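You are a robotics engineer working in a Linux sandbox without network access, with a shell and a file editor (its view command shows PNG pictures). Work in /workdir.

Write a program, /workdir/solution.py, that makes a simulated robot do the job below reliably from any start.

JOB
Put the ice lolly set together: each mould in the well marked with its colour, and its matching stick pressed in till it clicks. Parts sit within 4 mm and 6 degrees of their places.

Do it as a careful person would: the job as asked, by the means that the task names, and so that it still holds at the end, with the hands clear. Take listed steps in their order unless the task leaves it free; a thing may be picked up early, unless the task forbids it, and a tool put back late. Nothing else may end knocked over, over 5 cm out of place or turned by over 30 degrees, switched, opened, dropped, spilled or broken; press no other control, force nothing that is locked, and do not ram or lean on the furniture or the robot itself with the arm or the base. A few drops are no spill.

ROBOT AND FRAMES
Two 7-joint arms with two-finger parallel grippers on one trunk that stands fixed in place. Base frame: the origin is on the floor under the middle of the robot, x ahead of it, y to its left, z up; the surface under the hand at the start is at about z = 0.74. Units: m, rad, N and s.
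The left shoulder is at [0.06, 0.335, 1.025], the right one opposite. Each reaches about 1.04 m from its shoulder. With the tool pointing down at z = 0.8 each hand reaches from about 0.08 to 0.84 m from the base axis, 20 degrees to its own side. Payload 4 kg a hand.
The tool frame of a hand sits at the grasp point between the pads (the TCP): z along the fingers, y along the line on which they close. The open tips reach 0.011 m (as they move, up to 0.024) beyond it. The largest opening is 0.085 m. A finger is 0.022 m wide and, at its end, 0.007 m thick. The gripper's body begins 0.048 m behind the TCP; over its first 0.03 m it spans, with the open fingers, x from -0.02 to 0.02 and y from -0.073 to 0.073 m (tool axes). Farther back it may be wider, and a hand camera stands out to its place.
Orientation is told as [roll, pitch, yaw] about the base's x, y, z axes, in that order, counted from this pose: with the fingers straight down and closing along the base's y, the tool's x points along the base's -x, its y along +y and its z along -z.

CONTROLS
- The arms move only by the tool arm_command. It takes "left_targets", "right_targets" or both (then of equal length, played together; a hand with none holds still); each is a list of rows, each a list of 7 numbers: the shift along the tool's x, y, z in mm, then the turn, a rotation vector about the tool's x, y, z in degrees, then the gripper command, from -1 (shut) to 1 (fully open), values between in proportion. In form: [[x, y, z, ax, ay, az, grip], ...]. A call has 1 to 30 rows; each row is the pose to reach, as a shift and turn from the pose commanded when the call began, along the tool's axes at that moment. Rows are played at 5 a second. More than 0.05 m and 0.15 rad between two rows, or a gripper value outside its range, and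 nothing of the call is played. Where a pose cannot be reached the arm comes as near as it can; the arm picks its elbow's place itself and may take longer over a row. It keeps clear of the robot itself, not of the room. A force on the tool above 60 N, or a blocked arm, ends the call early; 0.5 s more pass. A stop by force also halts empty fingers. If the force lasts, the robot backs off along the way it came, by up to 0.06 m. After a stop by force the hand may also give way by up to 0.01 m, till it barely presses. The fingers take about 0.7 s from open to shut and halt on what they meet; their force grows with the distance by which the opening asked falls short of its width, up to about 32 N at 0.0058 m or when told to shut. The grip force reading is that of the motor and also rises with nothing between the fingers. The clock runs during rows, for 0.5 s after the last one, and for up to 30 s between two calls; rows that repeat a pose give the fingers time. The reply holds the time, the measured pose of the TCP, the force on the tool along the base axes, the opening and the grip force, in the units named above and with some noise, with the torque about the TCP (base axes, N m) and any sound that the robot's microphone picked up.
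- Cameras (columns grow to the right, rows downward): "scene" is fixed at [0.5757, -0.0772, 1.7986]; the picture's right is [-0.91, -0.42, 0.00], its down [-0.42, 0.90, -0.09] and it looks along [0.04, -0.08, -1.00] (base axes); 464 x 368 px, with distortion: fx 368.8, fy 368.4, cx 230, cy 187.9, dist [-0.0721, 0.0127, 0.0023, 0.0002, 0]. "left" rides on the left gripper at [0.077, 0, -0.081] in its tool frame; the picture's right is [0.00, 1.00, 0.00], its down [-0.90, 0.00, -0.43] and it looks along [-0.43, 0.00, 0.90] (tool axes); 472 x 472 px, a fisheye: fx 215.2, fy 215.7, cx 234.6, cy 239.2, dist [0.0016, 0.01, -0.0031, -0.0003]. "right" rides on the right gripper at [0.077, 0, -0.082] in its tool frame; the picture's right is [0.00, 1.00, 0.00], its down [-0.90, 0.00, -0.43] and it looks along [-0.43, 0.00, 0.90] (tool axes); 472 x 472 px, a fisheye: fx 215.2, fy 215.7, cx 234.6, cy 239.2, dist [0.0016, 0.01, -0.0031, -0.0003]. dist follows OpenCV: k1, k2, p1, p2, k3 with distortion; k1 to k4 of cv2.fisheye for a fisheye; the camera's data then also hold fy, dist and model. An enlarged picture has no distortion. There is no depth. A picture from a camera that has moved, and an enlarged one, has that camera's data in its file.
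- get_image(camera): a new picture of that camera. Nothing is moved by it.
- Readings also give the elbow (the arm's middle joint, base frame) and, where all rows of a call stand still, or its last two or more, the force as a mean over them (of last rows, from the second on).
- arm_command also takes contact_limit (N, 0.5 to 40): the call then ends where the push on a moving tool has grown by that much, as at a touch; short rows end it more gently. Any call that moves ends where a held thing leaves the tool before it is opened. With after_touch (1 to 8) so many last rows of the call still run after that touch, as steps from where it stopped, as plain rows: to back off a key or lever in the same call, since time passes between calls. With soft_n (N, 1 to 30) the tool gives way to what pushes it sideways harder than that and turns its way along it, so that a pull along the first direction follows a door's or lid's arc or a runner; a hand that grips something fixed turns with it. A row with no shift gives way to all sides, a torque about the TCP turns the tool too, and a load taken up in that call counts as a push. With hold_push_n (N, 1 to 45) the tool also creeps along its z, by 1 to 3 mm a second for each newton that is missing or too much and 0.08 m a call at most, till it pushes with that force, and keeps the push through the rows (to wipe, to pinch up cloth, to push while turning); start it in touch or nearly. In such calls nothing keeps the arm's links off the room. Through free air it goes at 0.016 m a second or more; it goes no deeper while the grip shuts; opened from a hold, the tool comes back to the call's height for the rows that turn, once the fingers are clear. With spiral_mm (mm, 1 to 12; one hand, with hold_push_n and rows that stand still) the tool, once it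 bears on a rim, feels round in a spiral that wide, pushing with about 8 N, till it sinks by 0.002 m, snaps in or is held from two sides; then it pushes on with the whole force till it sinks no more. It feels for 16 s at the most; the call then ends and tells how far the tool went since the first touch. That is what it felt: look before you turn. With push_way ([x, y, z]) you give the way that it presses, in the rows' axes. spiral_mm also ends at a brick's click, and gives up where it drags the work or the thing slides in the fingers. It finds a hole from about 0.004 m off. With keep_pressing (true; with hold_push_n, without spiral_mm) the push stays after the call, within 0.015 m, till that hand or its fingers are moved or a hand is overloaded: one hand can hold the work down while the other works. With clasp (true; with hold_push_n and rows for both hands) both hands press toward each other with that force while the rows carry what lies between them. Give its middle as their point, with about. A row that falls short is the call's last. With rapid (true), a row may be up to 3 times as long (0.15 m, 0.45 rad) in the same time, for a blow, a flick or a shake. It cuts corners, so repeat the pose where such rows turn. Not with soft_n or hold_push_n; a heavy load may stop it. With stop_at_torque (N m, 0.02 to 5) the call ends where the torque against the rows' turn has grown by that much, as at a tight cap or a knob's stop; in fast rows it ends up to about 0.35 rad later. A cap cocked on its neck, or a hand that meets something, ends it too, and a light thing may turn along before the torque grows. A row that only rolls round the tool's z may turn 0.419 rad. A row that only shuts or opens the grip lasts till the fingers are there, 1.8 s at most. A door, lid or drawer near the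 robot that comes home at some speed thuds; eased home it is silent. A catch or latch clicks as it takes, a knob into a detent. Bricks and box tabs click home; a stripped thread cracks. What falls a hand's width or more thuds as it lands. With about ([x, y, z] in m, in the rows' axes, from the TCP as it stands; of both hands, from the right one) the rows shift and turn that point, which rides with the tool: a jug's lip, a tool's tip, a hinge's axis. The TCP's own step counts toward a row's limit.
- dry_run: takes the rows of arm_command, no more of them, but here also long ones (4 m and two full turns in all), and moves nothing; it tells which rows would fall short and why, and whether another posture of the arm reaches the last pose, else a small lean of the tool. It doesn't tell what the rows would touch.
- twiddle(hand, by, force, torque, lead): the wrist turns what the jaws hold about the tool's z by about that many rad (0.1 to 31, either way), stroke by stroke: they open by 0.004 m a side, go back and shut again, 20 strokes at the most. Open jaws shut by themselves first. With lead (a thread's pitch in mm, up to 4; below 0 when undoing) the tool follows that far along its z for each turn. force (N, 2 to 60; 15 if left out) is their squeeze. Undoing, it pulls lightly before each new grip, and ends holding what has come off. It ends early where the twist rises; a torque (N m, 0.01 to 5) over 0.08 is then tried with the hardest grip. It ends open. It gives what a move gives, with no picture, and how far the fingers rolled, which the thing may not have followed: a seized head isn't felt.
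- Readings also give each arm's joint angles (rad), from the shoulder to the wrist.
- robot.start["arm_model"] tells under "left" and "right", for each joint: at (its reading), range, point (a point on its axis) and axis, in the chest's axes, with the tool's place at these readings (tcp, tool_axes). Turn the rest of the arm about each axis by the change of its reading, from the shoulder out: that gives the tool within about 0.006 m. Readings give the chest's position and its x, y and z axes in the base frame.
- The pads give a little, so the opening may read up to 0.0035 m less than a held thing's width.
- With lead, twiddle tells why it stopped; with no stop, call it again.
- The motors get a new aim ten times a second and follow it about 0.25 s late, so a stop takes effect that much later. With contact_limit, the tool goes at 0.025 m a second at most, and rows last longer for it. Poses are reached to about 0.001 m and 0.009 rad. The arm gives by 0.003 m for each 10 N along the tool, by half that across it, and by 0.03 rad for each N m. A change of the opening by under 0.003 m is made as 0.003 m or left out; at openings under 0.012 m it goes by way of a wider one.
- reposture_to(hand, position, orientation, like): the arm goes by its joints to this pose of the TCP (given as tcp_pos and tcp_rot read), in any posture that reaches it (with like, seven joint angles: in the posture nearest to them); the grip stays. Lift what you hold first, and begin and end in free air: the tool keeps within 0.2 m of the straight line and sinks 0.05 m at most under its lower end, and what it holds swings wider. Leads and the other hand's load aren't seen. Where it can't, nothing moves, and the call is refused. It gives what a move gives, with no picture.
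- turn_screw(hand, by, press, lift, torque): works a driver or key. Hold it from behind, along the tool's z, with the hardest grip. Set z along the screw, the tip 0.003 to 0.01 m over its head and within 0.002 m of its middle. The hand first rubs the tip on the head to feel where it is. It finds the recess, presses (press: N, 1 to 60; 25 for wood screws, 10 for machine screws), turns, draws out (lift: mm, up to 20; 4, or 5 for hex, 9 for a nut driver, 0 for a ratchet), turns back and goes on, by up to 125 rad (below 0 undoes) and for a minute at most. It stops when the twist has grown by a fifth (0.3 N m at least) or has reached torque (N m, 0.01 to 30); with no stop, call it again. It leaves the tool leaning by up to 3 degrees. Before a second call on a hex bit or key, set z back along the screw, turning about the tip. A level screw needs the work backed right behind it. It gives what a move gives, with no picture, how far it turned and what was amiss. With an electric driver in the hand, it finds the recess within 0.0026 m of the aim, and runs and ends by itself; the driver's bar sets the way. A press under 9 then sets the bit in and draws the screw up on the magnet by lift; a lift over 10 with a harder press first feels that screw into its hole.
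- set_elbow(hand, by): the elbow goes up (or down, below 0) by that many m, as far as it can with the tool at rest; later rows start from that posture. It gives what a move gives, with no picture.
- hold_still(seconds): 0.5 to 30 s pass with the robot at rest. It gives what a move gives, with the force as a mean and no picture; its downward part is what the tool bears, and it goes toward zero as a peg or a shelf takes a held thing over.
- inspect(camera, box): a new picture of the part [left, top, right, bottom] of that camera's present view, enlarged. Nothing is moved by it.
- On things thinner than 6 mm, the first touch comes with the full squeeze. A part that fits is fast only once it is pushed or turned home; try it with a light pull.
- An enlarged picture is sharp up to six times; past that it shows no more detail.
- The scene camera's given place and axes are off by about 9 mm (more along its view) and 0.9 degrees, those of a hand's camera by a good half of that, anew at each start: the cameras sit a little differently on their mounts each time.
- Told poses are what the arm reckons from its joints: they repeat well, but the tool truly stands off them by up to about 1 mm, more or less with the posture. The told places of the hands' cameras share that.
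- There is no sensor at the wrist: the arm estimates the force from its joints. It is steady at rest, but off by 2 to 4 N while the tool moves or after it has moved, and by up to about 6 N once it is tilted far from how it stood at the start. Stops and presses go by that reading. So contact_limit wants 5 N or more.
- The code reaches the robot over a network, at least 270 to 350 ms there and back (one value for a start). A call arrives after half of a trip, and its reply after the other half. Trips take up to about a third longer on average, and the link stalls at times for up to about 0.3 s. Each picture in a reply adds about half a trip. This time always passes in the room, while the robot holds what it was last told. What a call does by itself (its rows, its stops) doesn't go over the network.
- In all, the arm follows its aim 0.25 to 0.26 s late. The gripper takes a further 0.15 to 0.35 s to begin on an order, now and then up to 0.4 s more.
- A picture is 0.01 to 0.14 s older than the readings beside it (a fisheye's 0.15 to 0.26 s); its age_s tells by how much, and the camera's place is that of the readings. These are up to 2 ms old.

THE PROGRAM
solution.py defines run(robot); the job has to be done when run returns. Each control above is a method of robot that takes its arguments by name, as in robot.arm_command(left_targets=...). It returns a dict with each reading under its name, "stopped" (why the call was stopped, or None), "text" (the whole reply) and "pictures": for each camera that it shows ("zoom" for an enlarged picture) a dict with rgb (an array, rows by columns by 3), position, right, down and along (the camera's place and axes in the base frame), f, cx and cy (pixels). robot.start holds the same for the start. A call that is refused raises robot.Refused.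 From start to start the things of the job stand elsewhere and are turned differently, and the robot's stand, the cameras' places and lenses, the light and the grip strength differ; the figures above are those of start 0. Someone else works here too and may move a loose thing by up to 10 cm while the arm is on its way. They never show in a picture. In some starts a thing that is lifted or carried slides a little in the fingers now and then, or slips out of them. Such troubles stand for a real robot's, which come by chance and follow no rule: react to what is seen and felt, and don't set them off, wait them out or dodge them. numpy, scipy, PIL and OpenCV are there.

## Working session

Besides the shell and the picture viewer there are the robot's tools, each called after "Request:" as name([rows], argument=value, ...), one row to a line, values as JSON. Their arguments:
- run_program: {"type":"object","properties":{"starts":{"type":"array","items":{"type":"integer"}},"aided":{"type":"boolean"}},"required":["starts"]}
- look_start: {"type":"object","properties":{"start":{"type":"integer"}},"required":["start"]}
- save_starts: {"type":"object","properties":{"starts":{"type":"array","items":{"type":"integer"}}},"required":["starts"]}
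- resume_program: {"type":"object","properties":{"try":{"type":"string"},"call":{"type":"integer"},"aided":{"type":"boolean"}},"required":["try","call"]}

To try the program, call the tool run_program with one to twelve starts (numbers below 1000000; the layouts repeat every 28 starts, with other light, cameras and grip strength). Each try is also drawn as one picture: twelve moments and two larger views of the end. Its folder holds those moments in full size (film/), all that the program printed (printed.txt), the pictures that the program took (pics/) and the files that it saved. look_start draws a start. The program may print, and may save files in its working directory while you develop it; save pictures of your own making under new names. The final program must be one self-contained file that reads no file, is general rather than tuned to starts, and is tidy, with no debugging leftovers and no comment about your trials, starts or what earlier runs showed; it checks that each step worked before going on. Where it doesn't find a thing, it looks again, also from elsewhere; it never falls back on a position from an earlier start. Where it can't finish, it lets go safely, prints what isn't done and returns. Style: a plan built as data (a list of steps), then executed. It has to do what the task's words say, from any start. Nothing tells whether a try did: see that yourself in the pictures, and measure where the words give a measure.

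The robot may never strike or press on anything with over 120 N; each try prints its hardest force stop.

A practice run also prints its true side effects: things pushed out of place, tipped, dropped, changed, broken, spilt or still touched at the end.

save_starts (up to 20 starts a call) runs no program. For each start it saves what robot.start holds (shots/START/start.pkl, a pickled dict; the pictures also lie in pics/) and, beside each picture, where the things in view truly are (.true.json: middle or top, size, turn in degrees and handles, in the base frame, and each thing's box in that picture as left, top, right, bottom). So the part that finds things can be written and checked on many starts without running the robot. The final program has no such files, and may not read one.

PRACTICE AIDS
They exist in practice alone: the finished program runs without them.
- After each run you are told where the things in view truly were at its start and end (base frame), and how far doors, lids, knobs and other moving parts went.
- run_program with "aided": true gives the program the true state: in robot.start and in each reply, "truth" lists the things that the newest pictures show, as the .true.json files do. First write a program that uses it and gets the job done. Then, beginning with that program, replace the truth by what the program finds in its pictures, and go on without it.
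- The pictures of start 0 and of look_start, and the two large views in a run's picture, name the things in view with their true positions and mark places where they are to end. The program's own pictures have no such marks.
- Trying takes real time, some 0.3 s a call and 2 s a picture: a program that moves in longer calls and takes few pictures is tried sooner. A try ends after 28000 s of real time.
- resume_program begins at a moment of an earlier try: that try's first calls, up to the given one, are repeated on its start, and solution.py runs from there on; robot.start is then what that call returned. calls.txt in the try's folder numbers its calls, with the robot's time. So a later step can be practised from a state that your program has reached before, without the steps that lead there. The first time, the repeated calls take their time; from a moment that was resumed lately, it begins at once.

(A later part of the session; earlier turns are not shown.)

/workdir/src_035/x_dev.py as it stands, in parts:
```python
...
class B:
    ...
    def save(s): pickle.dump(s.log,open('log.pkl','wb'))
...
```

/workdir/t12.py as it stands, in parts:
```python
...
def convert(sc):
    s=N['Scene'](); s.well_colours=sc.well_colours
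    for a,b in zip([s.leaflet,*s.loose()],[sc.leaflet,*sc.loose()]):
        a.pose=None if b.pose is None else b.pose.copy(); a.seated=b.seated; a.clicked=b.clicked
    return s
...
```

Request:
run_program(starts=[316178,653330,329210,163075,905983,690851,180425,567392,323083,169315,266580,836315])

```text
start 316178: the program ran to its end; ended at 1341 s after 583 calls; force stops 0; side effects: none; picture: runs/035_start316178/film.png
truly, at the start (base frame, m): lolly stand middle [0.675, 0.012, 0.76], turned 13.0 degrees; red lolly mould middle [0.602, -0.189, 0.782], turned -83.0 degrees; orange lolly mould middle [0.835, -0.175, 0.782], turned -99.0 degrees; yellow lolly mould middle [0.532, -0.212, 0.782], turned 16.0 degrees; green lolly mould middle [0.633, 0.317, 0.782], turned -26.0 degrees; blue lolly mould middle [0.518, -0.147, 0.782], turned -46.0 degrees; purple lolly mould middle [0.574, -0.33, 0.782], turned 102.0 degrees; red lolly stick middle [0.833, -0.353, 0.76], turned -157.0 degrees; orange lolly stick middle [0.703, 0.246, 0.76], turned -88.0 degrees; yellow lolly stick middle [0.427, 0.343, 0.76], turned -44.0 degrees; green lolly stick middle [0.462, -0.311, 0.76], turned -172.0 degrees; blue lolly stick middle [0.676, -0.306, 0.76], turned 39.0 degrees; purple lolly stick middle [0.411, 0.183, 0.76], turned -161.0 degrees; stick holder middle [0.61, 0.4, 0.772], turned -90.0 degrees
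truly, at the end (base frame, m): lolly stand middle [0.675, 0.011, 0.76], turned 13.0 degrees; red lolly mould middle [0.609, -0.034, 0.786], turned -167.0 degrees; orange lolly mould middle [0.683, -0.018, 0.786], turned 13.0 degrees; yellow lolly mould middle [0.756, -0.002, 0.786], turned 13.0 degrees; green lolly mould middle [0.595, 0.031, 0.786], turned 13.0 degrees; blue lolly mould middle [0.668, 0.047, 0.786], turned 12.0 degrees; purple lolly mould middle [0.741, 0.063, 0.786], turned 13.0 degrees; red lolly stick middle [0.609, -0.034, 0.819], turned -167.0 degrees; orange lolly stick middle [0.683, -0.018, 0.819], turned -167.0 degrees; yellow lolly stick middle [0.756, -0.002, 0.819], turned 12.0 degrees; green lolly stick middle [0.595, 0.031, 0.819], turned 12.0 degrees; blue lolly stick middle [0.669, 0.047, 0.819], turned 12.0 degrees; purple lolly stick middle [0.742, 0.063, 0.819], turned 12.0 degrees; stick holder middle [0.61, -0.48, 0.772], turned -90.0 degrees
All moulds are in their wells, and all sticks clicked in.

start 653330: the program ran to its end; ended at 1283 s after 582 calls; force stops 0; side effects: none; picture: runs/035_start653330/film.png
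truly, at the start (base frame, m): lolly stand middle [0.695, -0.128, 0.76], turned 87.0 degrees; red lolly mould middle [0.567, -0.007, 0.782], turned 12.0 degrees; orange lolly mould middle [0.505, -0.238, 0.782], turned 11.0 degrees; yellow lolly mould middle [0.483, -0.151, 0.782], turned -56.0 degrees; green lolly mould middle [0.621, 0.218, 0.782], turned -76.0 degrees; blue lolly mould middle [0.766, 0.196, 0.782], turned 114.0 degrees; purple lolly mould middle [0.563, -0.139, 0.782], turned -45.0 degrees; red lolly stick middle [0.514, -0.341, 0.76], turned 91.0 degrees; orange lolly stick middle [0.517, 0.316, 0.76], turned 104.0 degrees; yellow lolly stick middle [0.456, 0.202, 0.76], turned -4.0 degrees; green lolly stick middle [0.481, -0.62, 0.76], turned -90.0 degrees; blue lolly stick middle [0.356, -0.387, 0.76], turned 92.0 degrees; purple lolly stick middle [0.349, 0.009, 0.76], turned 25.0 degrees; stick holder middle [0.499, 0.386, 0.772], turned -80.0 degrees
truly, at the end (base frame, m): lolly stand middle [0.696, -0.128, 0.76], turned 87.0 degrees; red lolly mould middle [0.723, -0.204, 0.786], turned 87.0 degrees; orange lolly mould middle [0.727, -0.129, 0.786], turned 87.0 degrees; yellow lolly mould middle [0.731, -0.055, 0.786], turned -93.0 degrees; green lolly mould middle [0.657, -0.201, 0.786], turned -93.0 degrees; blue lolly mould middle [0.661, -0.127, 0.786], turned 87.0 degrees; purple lolly mould middle [0.665, -0.051, 0.786], turned -93.0 degrees; red lolly stick middle [0.723, -0.205, 0.819], turned 87.0 degrees; orange lolly stick middle [0.727, -0.129, 0.819], turned 87.0 degrees; yellow lolly stick middle [0.731, -0.055, 0.819], turned 87.0 degrees; green lolly stick middle [0.657, -0.201, 0.819], turned 87.0 degrees; blue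 lolly stick middle [0.661, -0.127, 0.819], turned 88.0 degrees; purple lolly stick middle [0.665, -0.051, 0.819], turned 87.0 degrees; stick holder middle [0.56, -0.53, 0.772], turned -90.0 degrees; stick holder middle [0.499, 0.386, 0.772], turned -80.0 degrees
All moulds are in their wells, and all sticks clicked in.

start 329210: the program ran to its end; ended at 1468 s after 667 calls; force stops 0; side effects: none; picture: runs/035_start329210/film.png
truly, at the start (base frame, m): lolly stand middle [0.669, -0.172, 0.76], turned -76.0 degrees; red lolly mould middle [0.429, -0.154, 0.782], turned -139.0 degrees; orange lolly mould middle [0.756, -0.547, 0.782], turned 127.0 degrees; yellow lolly mould middle [0.451, -0.429, 0.782], turned -106.0 degrees; green lolly mould middle [0.728, -0.361, 0.782], turned 32.0 degrees; blue lolly mould middle [0.584, 0.09, 0.782], turned -178.0 degrees; purple lolly mould middle [0.376, -0.491, 0.782], turned 112.0 degrees; red lolly stick middle [0.588, -0.454, 0.76], turned -74.0 degrees; orange lolly stick middle [0.76, 0.049, 0.76], turned 27.0 degrees; yellow lolly stick middle [0.416, -0.058, 0.76], turned -83.0 degrees; green lolly stick middle [0.486, -0.606, 0.8], turned 54.0 degrees; blue lolly stick middle [0.813, -0.682, 0.76], turned 109.0 degrees; purple lolly stick middle [0.446, 0.252, 0.76], turned 162.0 degrees; stick holder middle [0.584, -0.608, 0.772], turned -84.0 degrees
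truly, at the end (base frame, m): lolly stand middle [0.67, -0.172, 0.76], turned -76.0 degrees; red lolly mould middle [0.623, -0.107, 0.786], turned -76.0 degrees; orange lolly mould middle [0.641, -0.179, 0.786], turned -76.0 degrees; yellow lolly mould middle [0.659, -0.252, 0.786], turned -76.0 degrees; green lolly mould middle [0.687, -0.09, 0.786], turned 104.0 degrees; blue lolly mould middle [0.705, -0.164, 0.786], turned 104.0 degrees; purple lolly mould middle [0.723, -0.236, 0.786], turned -76.0 degrees; red lolly stick middle [0.623, -0.107, 0.819], turned 106.0 degrees; orange lolly stick middle [0.641, -0.179, 0.819], turned 104.0 degrees; yellow lolly stick middle [0.659, -0.252, 0.819], turned 104.0 degrees; green lolly stick middle [0.687, -0.09, 0.819], turned 104.0 degrees; blue lolly stick middle [0.705, -0.164, 0.819], turned 104.0 degrees; purple lolly stick middle [0.723, -0.236, 0.819], turned 104.0 degrees; stick holder middle [0.584, -0.608, 0.772], turned -84.0 degrees
All moulds are in their wells, and all sticks clicked in.

start 163075: the program ran to its end; ended at 1645 s after 786 calls; force stops 0; side effects: none; picture: runs/035_start163075/film.png
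truly, at the start (base frame, m): lolly stand middle [0.724, -0.343, 0.76], turned -4.0 degrees; red lolly mould middle [0.553, -0.219, 0.782], turned -65.0 degrees; orange lolly mould middle [0.546, -0.474, 0.782], turned -178.0 degrees; yellow lolly mould middle [0.691, -0.146, 0.782], turned 126.0 degrees; green lolly mould middle [0.525, -0.289, 0.782], turned -98.0 degrees; blue lolly mould middle [0.411, -0.366, 0.782], turned -4.0 degrees; purple lolly mould middle [0.555, -0.402, 0.782], turned -10.0 degrees; red lolly stick middle [0.683, -0.522, 0.76], turned 111.0 degrees; orange lolly stick middle [0.677, -0.031, 0.76], turned 27.0 degrees; yellow lolly stick middle [0.35, 0.168, 0.76], turned -8.0 degrees; green lolly stick middle [0.365, -0.549, 0.76], turned -109.0 degrees; blue lolly stick middle [0.586, -0.822, 0.76], turned 33.0 degrees; purple lolly stick middle [0.791, 0.187, 0.76], turned -69.0 degrees; stick holder middle [0.56, 0.2, 0.772], turned -90.0 degrees
truly, at the end (base frame, m): lolly stand middle [0.725, -0.343, 0.76], turned -4.0 degrees; red lolly mould middle [0.648, -0.367, 0.786], turned -4.0 degrees; orange lolly mould middle [0.722, -0.373, 0.786], turned 176.0 degrees; yellow lolly mould middle [0.797, -0.378, 0.786], turned 175.0 degrees; green lolly mould middle [0.653, -0.301, 0.786], turned 175.0 degrees; blue lolly mould middle [0.727, -0.308, 0.786], turned -4.0 degrees; purple lolly mould middle [0.802, -0.313, 0.786], turned -4.0 degrees; red lolly stick middle [0.648, -0.367, 0.819], turned 176.0 degrees; orange lolly stick middle [0.723, -0.373, 0.819], turned 176.0 degrees; yellow lolly stick middle [0.798, -0.378, 0.82], turned 175.0 degrees; green lolly stick middle [0.653, -0.301, 0.819], turned 175.0 degrees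; blue lolly stick middle [0.727, -0.308, 0.819], turned 176.0 degrees; purple lolly stick middle [0.803, -0.313, 0.819], turned -4.0 degrees; stick holder middle [0.56, -0.68, 0.772], turned -90.0 degrees
seat mould blue: the blue mould slipped out of the fingers
seat stick purple: the purple stick slipped out of the fingers
All moulds are in their wells, and all sticks clicked in.

start 905983: the program ran to its end; ended at 1271 s after 586 calls; force stops 0; side effects: none; picture: runs/035_start905983/film.png
truly, at the start (base frame, m): lolly stand middle [0.773, -0.038, 0.76], turned 82.0 degrees; red lolly mould middle [0.582, -0.214, 0.782], turned -116.0 degrees; orange lolly mould middle [0.637, -0.112, 0.782], turned -157.0 degrees; yellow lolly mould middle [0.664, -0.204, 0.782], turned 21.0 degrees; green lolly mould middle [0.613, -0.015, 0.782], turned -65.0 degrees; blue lolly mould middle [0.643, -0.328, 0.782], turned 144.0 degrees; purple lolly mould middle [0.731, -0.511, 0.782], turned 62.0 degrees; red lolly stick middle [0.769, -0.327, 0.76], turned -124.0 degrees; orange lolly stick middle [0.396, 0.098, 0.76], turned -178.0 degrees; yellow lolly stick middle [0.492, 0.025, 0.76], turned -46.0 degrees; green lolly stick middle [0.524, -0.783, 0.76], turned 106.0 degrees; blue lolly stick middle [0.597, -0.432, 0.76], turned 95.0 degrees; purple lolly stick middle [0.54, 0.283, 0.76], turned 143.0 degrees; stick holder middle [0.648, 0.228, 0.772], turned -93.0 degrees
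truly, at the end (base frame, m): lolly stand middle [0.775, -0.037, 0.76], turned 82.0 degrees; red lolly mould middle [0.794, -0.116, 0.786], turned -99.0 degrees; orange lolly mould middle [0.804, -0.041, 0.786], turned -98.0 degrees; yellow lolly mould middle [0.816, 0.033, 0.786], turned 82.0 degrees; green lolly mould middle [0.729, -0.105, 0.786], turned -99.0 degrees; blue lolly mould middle [0.74, -0.031, 0.786], turned -98.0 degrees; purple lolly mould middle [0.75, 0.043, 0.786], turned 82.0 degrees; red lolly stick middle [0.794, -0.117, 0.819], turned 81.0 degrees; orange lolly stick middle [0.804, -0.041, 0.819], turned 82.0 degrees; yellow lolly stick middle [0.816, 0.032, 0.819], turned 81.0 degrees; green lolly stick middle [0.729, -0.106, 0.819], turned 81.0 degrees; blue lolly stick middle [0.74, -0.031, 0.819], turned 81.0 degrees; purple lolly stick middle [0.75, 0.043, 0.819], turned 81.0 degrees; stick holder middle [0.564, -0.718, 0.772], turned -91.0 degrees
All moulds are in their wells, and all sticks clicked in.

start 690851: the program ran to its end; ended at 1595 s after 746 calls; force stops 0; side effects: none; picture: runs/035_start690851/film.png
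truly, at the start (base frame, m): lolly stand middle [0.598, -0.138, 0.76], turned -89.0 degrees; red lolly mould middle [0.44, -0.203, 0.782], turned -52.0 degrees; orange lolly mould middle [0.465, -0.124, 0.782], turned 121.0 degrees; yellow lolly mould middle [0.441, -0.319, 0.782], turned -54.0 degrees; green lolly mould middle [0.358, 0.056, 0.782], turned -47.0 degrees; blue lolly mould middle [0.735, -0.205, 0.782], turned -118.0 degrees; purple lolly mould middle [0.617, -0.316, 0.782], turned -110.0 degrees; red lolly stick middle [0.792, -0.556, 0.76], turned 179.0 degrees; orange lolly stick middle [0.809, 0.323, 0.76], turned 30.0 degrees; yellow lolly stick middle [0.498, 0.065, 0.76], turned 15.0 degrees; green lolly stick middle [0.532, -0.403, 0.76], turned 88.0 degrees; blue lolly stick middle [0.659, -0.489, 0.76], turned -59.0 degrees; purple lolly stick middle [0.609, 0.178, 0.76], turned 101.0 degrees; stick holder middle [0.61, -0.58, 0.772], turned -90.0 degrees
truly, at the end (base frame, m): lolly stand middle [0.6, -0.137, 0.76], turned -89.0 degrees; red lolly mould middle [0.569, -0.062, 0.786], turned -89.0 degrees; orange lolly mould middle [0.571, -0.138, 0.786], turned 91.0 degrees; yellow lolly mould middle [0.572, -0.213, 0.786], turned -89.0 degrees; green lolly mould middle [0.635, -0.061, 0.786], turned -89.0 degrees; blue lolly mould middle [0.636, -0.136, 0.786], turned -89.0 degrees; purple lolly mould middle [0.637, -0.212, 0.786], turned -89.0 degrees; red lolly stick middle [0.569, -0.062, 0.819], turned 91.0 degrees; orange lolly stick middle [0.57, -0.139, 0.819], turned 91.0 degrees; yellow lolly stick middle [0.572, -0.213, 0.819], turned 91.0 degrees; green lolly stick middle [0.635, -0.061, 0.819], turned 91.0 degrees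; blue lolly stick middle [0.636, -0.137, 0.819], turned 91.0 degrees; purple lolly stick middle [0.637, -0.213, 0.819], turned 91.0 degrees; stick holder middle [0.61, -0.58, 0.772], turned -90.0 degrees
seat stick purple: the orange stick is not where it was
seat stick green: the green stick slipped out of the fingers
seat stick orange: the orange stick slipped out of the fingers
All moulds are in their wells, and all sticks clicked in.

start 180425: the program ran to its end; ended at 1392 s after 614 calls; force stops 0; side effects: none; picture: runs/035_start180425/film.png
truly, at the start (base frame, m): lolly stand middle [0.666, -0.167, 0.76], turned 29.0 degrees; red lolly mould middle [0.756, 0.009, 0.782], turned 4.0 degrees; orange lolly mould middle [0.62, -0.421, 0.782], turned 37.0 degrees; yellow lolly mould middle [0.406, -0.222, 0.782], turned -81.0 degrees; green lolly mould middle [0.642, 0.168, 0.782], turned -170.0 degrees; blue lolly mould middle [0.438, -0.034, 0.782], turned -121.0 degrees; purple lolly mould middle [0.666, -0.33, 0.782], turned 11.0 degrees; red lolly stick middle [0.541, -0.659, 0.76], turned -95.0 degrees; orange lolly stick middle [0.53, 0.397, 0.76], turned 54.0 degrees; yellow lolly stick middle [0.507, 0.106, 0.76], turned 139.0 degrees; green lolly stick middle [0.767, -0.478, 0.76], turned -16.0 degrees; blue lolly stick middle [0.483, -0.426, 0.76], turned 72.0 degrees; purple lolly stick middle [0.648, 0.022, 0.76], turned 109.0 degrees; stick holder middle [0.61, 0.3, 0.772], turned -90.0 degrees; stick holder middle [0.61, -0.58, 0.772], turned -90.0 degrees; leaflet middle [0.954, -0.221, 0.873], turned -82.0 degrees
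truly, at the end (base frame, m): lolly stand middle [0.667, -0.167, 0.76], turned 29.0 degrees; red lolly mould middle [0.617, -0.23, 0.786], turned 29.0 degrees; orange lolly mould middle [0.682, -0.193, 0.786], turned 29.0 degrees; yellow lolly mould middle [0.748, -0.158, 0.786], turned 29.0 degrees; green lolly mould middle [0.585, -0.172, 0.786], turned -151.0 degrees; blue lolly mould middle [0.65, -0.135, 0.786], turned -152.0 degrees; purple lolly mould middle [0.716, -0.1, 0.786], turned 29.0 degrees; red lolly stick middle [0.616, -0.229, 0.819], turned 29.0 degrees; orange lolly stick middle [0.683, -0.193, 0.819], turned 29.0 degrees; yellow lolly stick middle [0.749, -0.157, 0.819], turned 29.0 degrees; green lolly stick middle [0.585, -0.171, 0.819], turned 29.0 degrees; blue lolly stick middle [0.651, -0.134, 0.819], turned 28.0 degrees; purple lolly stick middle [0.717, -0.099, 0.819], turned 29.0 degrees; stick holder middle [0.61, -0.58, 0.772], turned -90.0 degrees
All moulds are in their wells, and all sticks clicked in.

start 567392: the program ran to its end; ended at 1473 s after 671 calls; force stops 0; side effects: none; picture: runs/035_start567392/film.png
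truly, at the start (base frame, m): lolly stand middle [0.467, -0.156, 0.76], turned 154.0 degrees; red lolly mould middle [0.377, 0.015, 0.782], turned 57.0 degrees; orange lolly mould middle [0.784, -0.23, 0.782], turned 145.0 degrees; yellow lolly mould middle [0.684, -0.009, 0.782], turned 162.0 degrees; green lolly mould middle [0.517, 0.139, 0.782], turned -79.0 degrees; blue lolly mould middle [0.597, 0.041, 0.782], turned 44.0 degrees; purple lolly mould middle [0.713, -0.201, 0.782], turned -49.0 degrees; red lolly stick middle [0.777, -0.391, 0.76], turned 77.0 degrees; orange lolly stick middle [0.784, 0.191, 0.76], turned -88.0 degrees; yellow lolly stick middle [0.822, 0.02, 0.76], turned 164.0 degrees; green lolly stick middle [0.516, -0.468, 0.76], turned 170.0 degrees; blue lolly stick middle [0.62, -0.358, 0.76], turned 45.0 degrees; purple lolly stick middle [0.63, 0.175, 0.76], turned -173.0 degrees; stick holder middle [0.66, 0.3, 0.772], turned -90.0 degrees; stick holder middle [0.66, -0.58, 0.772], turned -90.0 degrees
truly, at the end (base frame, m): lolly stand middle [0.467, -0.155, 0.76], turned 154.0 degrees; red lolly mould middle [0.548, -0.161, 0.786], turned -26.0 degrees; orange lolly mould middle [0.481, -0.128, 0.786], turned 154.0 degrees; yellow lolly mould middle [0.413, -0.095, 0.786], turned 154.0 degrees; green lolly mould middle [0.519, -0.221, 0.786], turned 154.0 degrees; blue lolly mould middle [0.451, -0.187, 0.786], turned 154.0 degrees; purple lolly mould middle [0.384, -0.154, 0.786], turned 154.0 degrees; red lolly stick middle [0.548, -0.161, 0.819], turned -26.0 degrees; orange lolly stick middle [0.481, -0.128, 0.819], turned -26.0 degrees; yellow lolly stick middle [0.413, -0.095, 0.819], turned -26.0 degrees; green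 lolly stick middle [0.519, -0.22, 0.819], turned 153.0 degrees; blue lolly stick middle [0.452, -0.188, 0.819], turned -26.0 degrees; purple lolly stick middle [0.384, -0.154, 0.819], turned -26.0 degrees
All moulds are in their wells, and all sticks clicked in.

start 323083: the program ran to its end; ended at 1251 s after 577 calls; force stops 0; side effects: none; picture: runs/035_start323083/film.png
truly, at the start (base frame, m): lolly stand middle [0.423, -0.109, 0.76], turned -120.0 degrees; red lolly mould middle [0.707, -0.025, 0.782], turned -153.0 degrees; orange lolly mould middle [0.334, -0.394, 0.782], turned -104.0 degrees; yellow lolly mould middle [0.508, 0.071, 0.782], turned 104.0 degrees; green lolly mould middle [0.62, -0.018, 0.782], turned 25.0 degrees; blue lolly mould middle [0.713, 0.265, 0.782], turned 88.0 degrees; purple lolly mould middle [0.466, -0.298, 0.782], turned -98.0 degrees; red lolly stick middle [0.707, -0.264, 0.76], turned 31.0 degrees; orange lolly stick middle [0.611, 0.186, 0.76], turned -84.0 degrees; yellow lolly stick middle [0.566, 0.302, 0.8], turned -113.0 degrees; green lolly stick middle [0.42, -0.535, 0.76], turned -154.0 degrees; blue lolly stick middle [0.566, -0.35, 0.76], turned -105.0 degrees; purple lolly stick middle [0.556, 0.461, 0.76], turned -48.0 degrees; stick holder middle [0.573, 0.341, 0.772], turned -89.0 degrees
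truly, at the end (base frame, m): lolly stand middle [0.422, -0.11, 0.76], turned -120.0 degrees; red lolly mould middle [0.433, -0.031, 0.786], turned 60.0 degrees; orange lolly mould middle [0.395, -0.096, 0.786], turned -120.0 degrees; yellow lolly mould middle [0.359, -0.161, 0.786], turned 60.0 degrees; green lolly mould middle [0.491, -0.063, 0.786], turned -119.0 degrees; blue lolly mould middle [0.454, -0.128, 0.786], turned 60.0 degrees; purple lolly mould middle [0.417, -0.193, 0.786], turned -120.0 degrees; red lolly stick middle [0.434, -0.03, 0.819], turned 60.0 degrees; orange lolly stick middle [0.396, -0.095, 0.819], turned 60.0 degrees; yellow lolly stick middle [0.358, -0.161, 0.819], turned -120.0 degrees; green lolly stick middle [0.49, -0.064, 0.819], turned 61.0 degrees; blue lolly stick middle [0.453, -0.129, 0.819], turned 60.0 degrees; purple lolly stick middle [0.416, -0.193, 0.819], turned 61.0 degrees; stick holder middle [0.56, -0.53, 0.772], turned -90.0 degrees
seat stick red: the wood holder is not where it was
seat stick red: the wood holder is not where it was
All moulds are in their wells, and all sticks clicked in.

start 169315: the program ran to its end; ended at 1542 s after 704 calls; force stops 0; side effects: none; picture: runs/035_start169315/film.png
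truly, at the start (base frame, m): lolly stand middle [0.654, -0.067, 0.76], turned -11.0 degrees; red lolly mould middle [0.633, 0.162, 0.782], turned 134.0 degrees; orange lolly mould middle [0.642, -0.205, 0.782], turned 155.0 degrees; yellow lolly mould middle [0.646, -0.335, 0.782], turned -5.0 degrees; green lolly mould middle [0.529, 0.176, 0.782], turned 111.0 degrees; blue lolly mould middle [0.438, -0.098, 0.782], turned 132.0 degrees; purple lolly mould middle [0.374, -0.356, 0.782], turned 102.0 degrees; red lolly stick middle [0.792, -0.448, 0.76], turned 7.0 degrees; orange lolly stick middle [0.738, 0.133, 0.76], turned 167.0 degrees; yellow lolly stick middle [0.576, 0.285, 0.76], turned -110.0 degrees; green lolly stick middle [0.812, -0.298, 0.76], turned 13.0 degrees; blue lolly stick middle [0.533, -0.223, 0.76], turned 177.0 degrees; purple lolly stick middle [0.723, 0.205, 0.76], turned -178.0 degrees; stick holder middle [0.56, 0.4, 0.772], turned -90.0 degrees; stick holder middle [0.56, -0.48, 0.772], turned -90.0 degrees
truly, at the end (base frame, m): lolly stand middle [0.656, -0.067, 0.76], turned -11.0 degrees; red lolly mould middle [0.577, -0.081, 0.786], turned 169.0 degrees; orange lolly mould middle [0.651, -0.096, 0.786], turned 169.0 degrees; yellow lolly mould middle [0.724, -0.11, 0.786], turned -11.0 degrees; green lolly mould middle [0.59, -0.017, 0.786], turned -11.0 degrees; blue lolly mould middle [0.664, -0.031, 0.786], turned -11.0 degrees; purple lolly mould middle [0.737, -0.046, 0.786], turned -11.0 degrees; red lolly stick middle [0.577, -0.081, 0.819], turned 169.0 degrees; orange lolly stick middle [0.651, -0.096, 0.819], turned 169.0 degrees; yellow lolly stick middle [0.725, -0.11, 0.819], turned 168.0 degrees; green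 lolly stick middle [0.591, -0.017, 0.819], turned -11.0 degrees; blue lolly stick middle [0.664, -0.031, 0.819], turned 169.0 degrees; purple lolly stick middle [0.738, -0.046, 0.819], turned 169.0 degrees; stick holder middle [0.56, -0.48, 0.772], turned -90.0 degrees; stick holder middle [0.56, 0.4, 0.772], turned -90.0 degrees
seat stick green: the green stick is not to be seen where it was
All moulds are in their wells, and all sticks clicked in.

start 266580: the program ran to its end; ended at 1556 s after 717 calls; force stops 0; side effects: none; picture: runs/035_start266580/film.png
truly, at the start (base frame, m): lolly stand middle [0.562, -0.228, 0.76], turned -2.0 degrees; red lolly mould middle [0.502, 0.026, 0.782], turned 106.0 degrees; orange lolly mould middle [0.466, -0.349, 0.782], turned -54.0 degrees; yellow lolly mould middle [0.458, -0.56, 0.782], turned 178.0 degrees; green lolly mould middle [0.684, -0.029, 0.782], turned 72.0 degrees; blue lolly mould middle [0.36, 0.041, 0.782], turned -21.0 degrees; purple lolly mould middle [0.356, -0.591, 0.782], turned 83.0 degrees; red lolly stick middle [0.476, -0.466, 0.76], turned 117.0 degrees; orange lolly stick middle [0.501, 0.12, 0.76], turned -104.0 degrees; yellow lolly stick middle [0.362, -0.144, 0.76], turned 146.0 degrees; green lolly stick middle [0.752, -0.553, 0.76], turned 134.0 degrees; blue lolly stick middle [0.599, -0.492, 0.76], turned 63.0 degrees; purple lolly stick middle [0.742, 0.086, 0.76], turned 114.0 degrees; stick holder middle [0.56, -0.68, 0.772], turned -90.0 degrees; stick holder middle [0.56, 0.2, 0.772], turned -90.0 degrees
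truly, at the end (base frame, m): lolly stand middle [0.562, -0.229, 0.76], turned -2.0 degrees; red lolly mould middle [0.486, -0.256, 0.786], turned 177.0 degrees; orange lolly mould middle [0.561, -0.259, 0.786], turned -2.0 degrees; yellow lolly mould middle [0.637, -0.262, 0.786], turned 178.0 degrees; green lolly mould middle [0.489, -0.19, 0.786], turned -2.0 degrees; blue lolly mould middle [0.564, -0.193, 0.786], turned 178.0 degrees; purple lolly mould middle [0.639, -0.196, 0.786], turned -2.0 degrees; red lolly stick middle [0.486, -0.256, 0.819], turned 178.0 degrees; orange lolly stick middle [0.562, -0.259, 0.819], turned -2.0 degrees; yellow lolly stick middle [0.637, -0.262, 0.819], turned -2.0 degrees; green lolly stick middle [0.49, -0.19, 0.819], turned -2.0 degrees; blue lolly stick middle [0.564, -0.193, 0.819], turned 178.0 degrees; purple lolly stick middle [0.639, -0.196, 0.819], turned -2.0 degrees; stick holder middle [0.56, -0.68, 0.772], turned -90.0 degrees
seat stick blue: the blue stick slipped out of the fingers
seat stick blue: the blue stick slipped out of the fingers
seat stick blue: the blue stick slipped out of the fingers
All moulds are in their wells, and all sticks clicked in.

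start 836315: the program ran to its end; ended at 1325 s after 617 calls; force stops 0; side effects: none; picture: runs/035_start836315/film.png
truly, at the start (base frame, m): lolly stand middle [0.561, 0.006, 0.76], turned 179.0 degrees; red lolly mould middle [0.457, -0.182, 0.782], turned 129.0 degrees; orange lolly mould middle [0.623, -0.327, 0.782], turned -66.0 degrees; yellow lolly mould middle [0.441, -0.409, 0.782], turned 156.0 degrees; green lolly mould middle [0.749, 0.114, 0.782], turned 22.0 degrees; blue lolly mould middle [0.423, 0.236, 0.782], turned -72.0 degrees; purple lolly mould middle [0.388, -0.291, 0.782], turned 147.0 degrees; red lolly stick middle [0.573, -0.207, 0.76], turned -100.0 degrees; orange lolly stick middle [0.798, 0.423, 0.76], turned 78.0 degrees; yellow lolly stick middle [0.598, 0.151, 0.76], turned -22.0 degrees; green lolly stick middle [0.622, -0.498, 0.8], turned 5.0 degrees; blue lolly stick middle [0.8, -0.234, 0.76], turned -170.0 degrees; purple lolly stick middle [0.495, 0.508, 0.76], turned -145.0 degrees; stick holder middle [0.651, -0.464, 0.772], turned -91.0 degrees; stick holder middle [0.61, 0.4, 0.772], turned -90.0 degrees
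truly, at the end (base frame, m): lolly stand middle [0.562, 0.006, 0.76], turned 179.0 degrees; red lolly mould middle [0.638, 0.034, 0.786], turned 179.0 degrees; orange lolly mould middle [0.563, 0.036, 0.786], turned 178.0 degrees; yellow lolly mould middle [0.487, 0.038, 0.786], turned 178.0 degrees; green lolly mould middle [0.636, -0.033, 0.786], turned -1.0 degrees; blue lolly mould middle [0.561, -0.03, 0.786], turned 179.0 degrees; purple lolly mould middle [0.486, -0.027, 0.786], turned 179.0 degrees; red lolly stick middle [0.639, 0.034, 0.819], turned -2.0 degrees; orange lolly stick middle [0.564, 0.036, 0.819], turned -2.0 degrees; yellow lolly stick middle [0.488, 0.038, 0.819], turned 178.0 degrees; green lolly stick middle [0.637, -0.033, 0.819], turned 178.0 degrees; blue lolly stick middle [0.561, -0.029, 0.819], turned -2.0 degrees; purple lolly stick middle [0.486, -0.028, 0.819], turned -2.0 degrees
seat stick blue: the blue stick slipped out of the fingers
seat stick yellow: the yellow stick slipped out of the fingers
All moulds are in their wells, and all sticks clicked in.
```

View /workdir/runs/035_start323083/film.png

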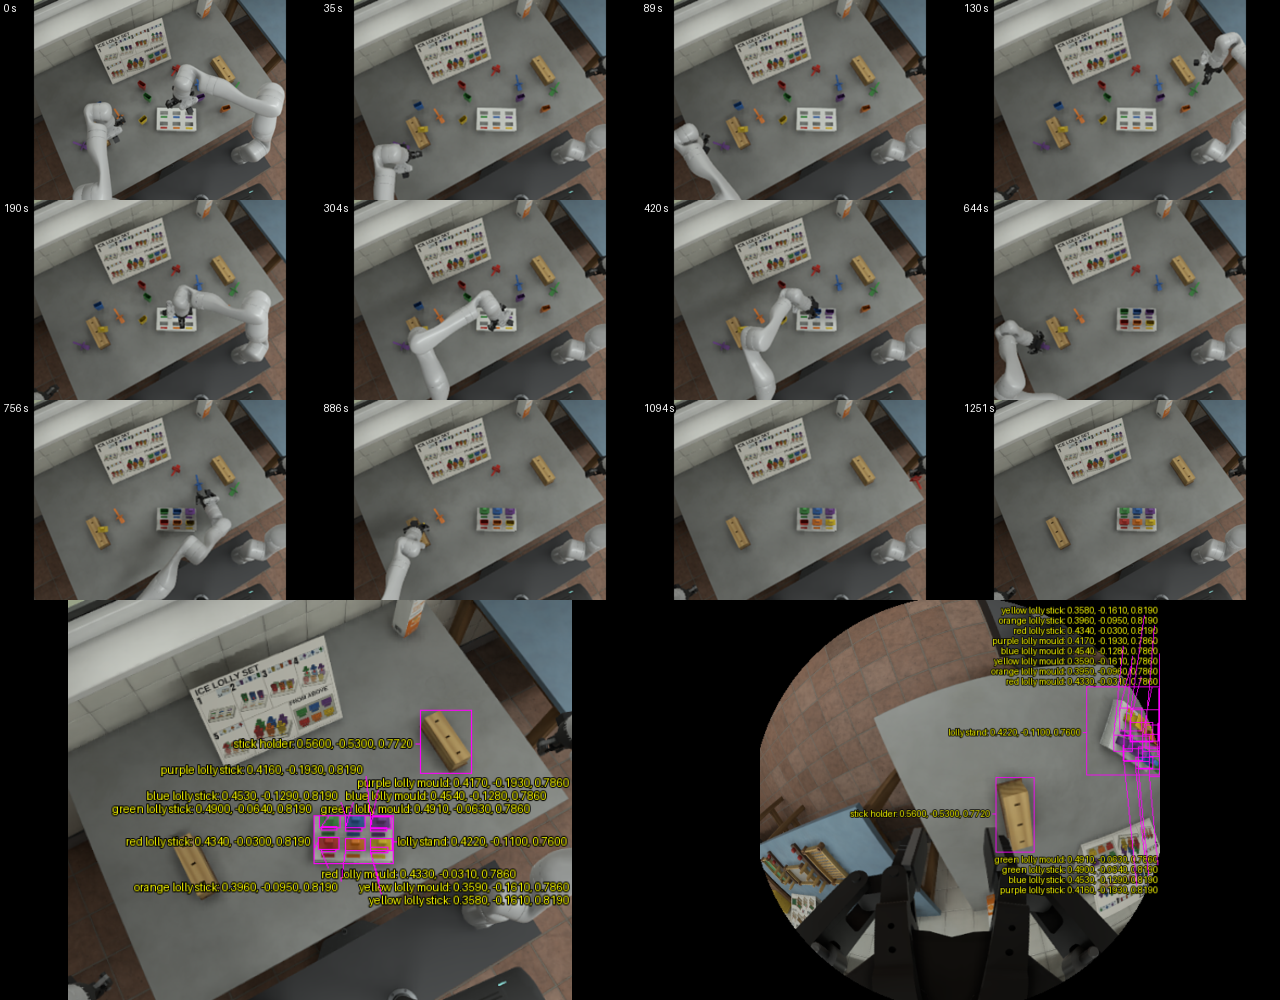

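```bash
cd /workdir && python3 - <<'EOF'
import glob,os
from PIL import Image,ImageDraw
import numpy as np, json
ds=sorted(glob.glob('runs/035_*'))
W=Image.new('RGB',(4*400,3*400))
for i,d in enumerate(ds):
    names=sorted(glob.glob(d+'/pics/*.png'),key=lambda p:int(os.path.basename(p).split('_')[0]))
    im=Image.open(names[-3]).convert('RGB'); a=np.array(im).astype(int)
    im=im.crop((116,60,356,300)).resize((400,400),Image.LANCZOS); ImageDraw.Draw(im).text((4,4),d[9:],fill=(255,255,0))
    W.paste(im,(400*(i%4),400*(i//4)))
W.save('v/ends035.png')
EOF
```

```text
(no output)
```

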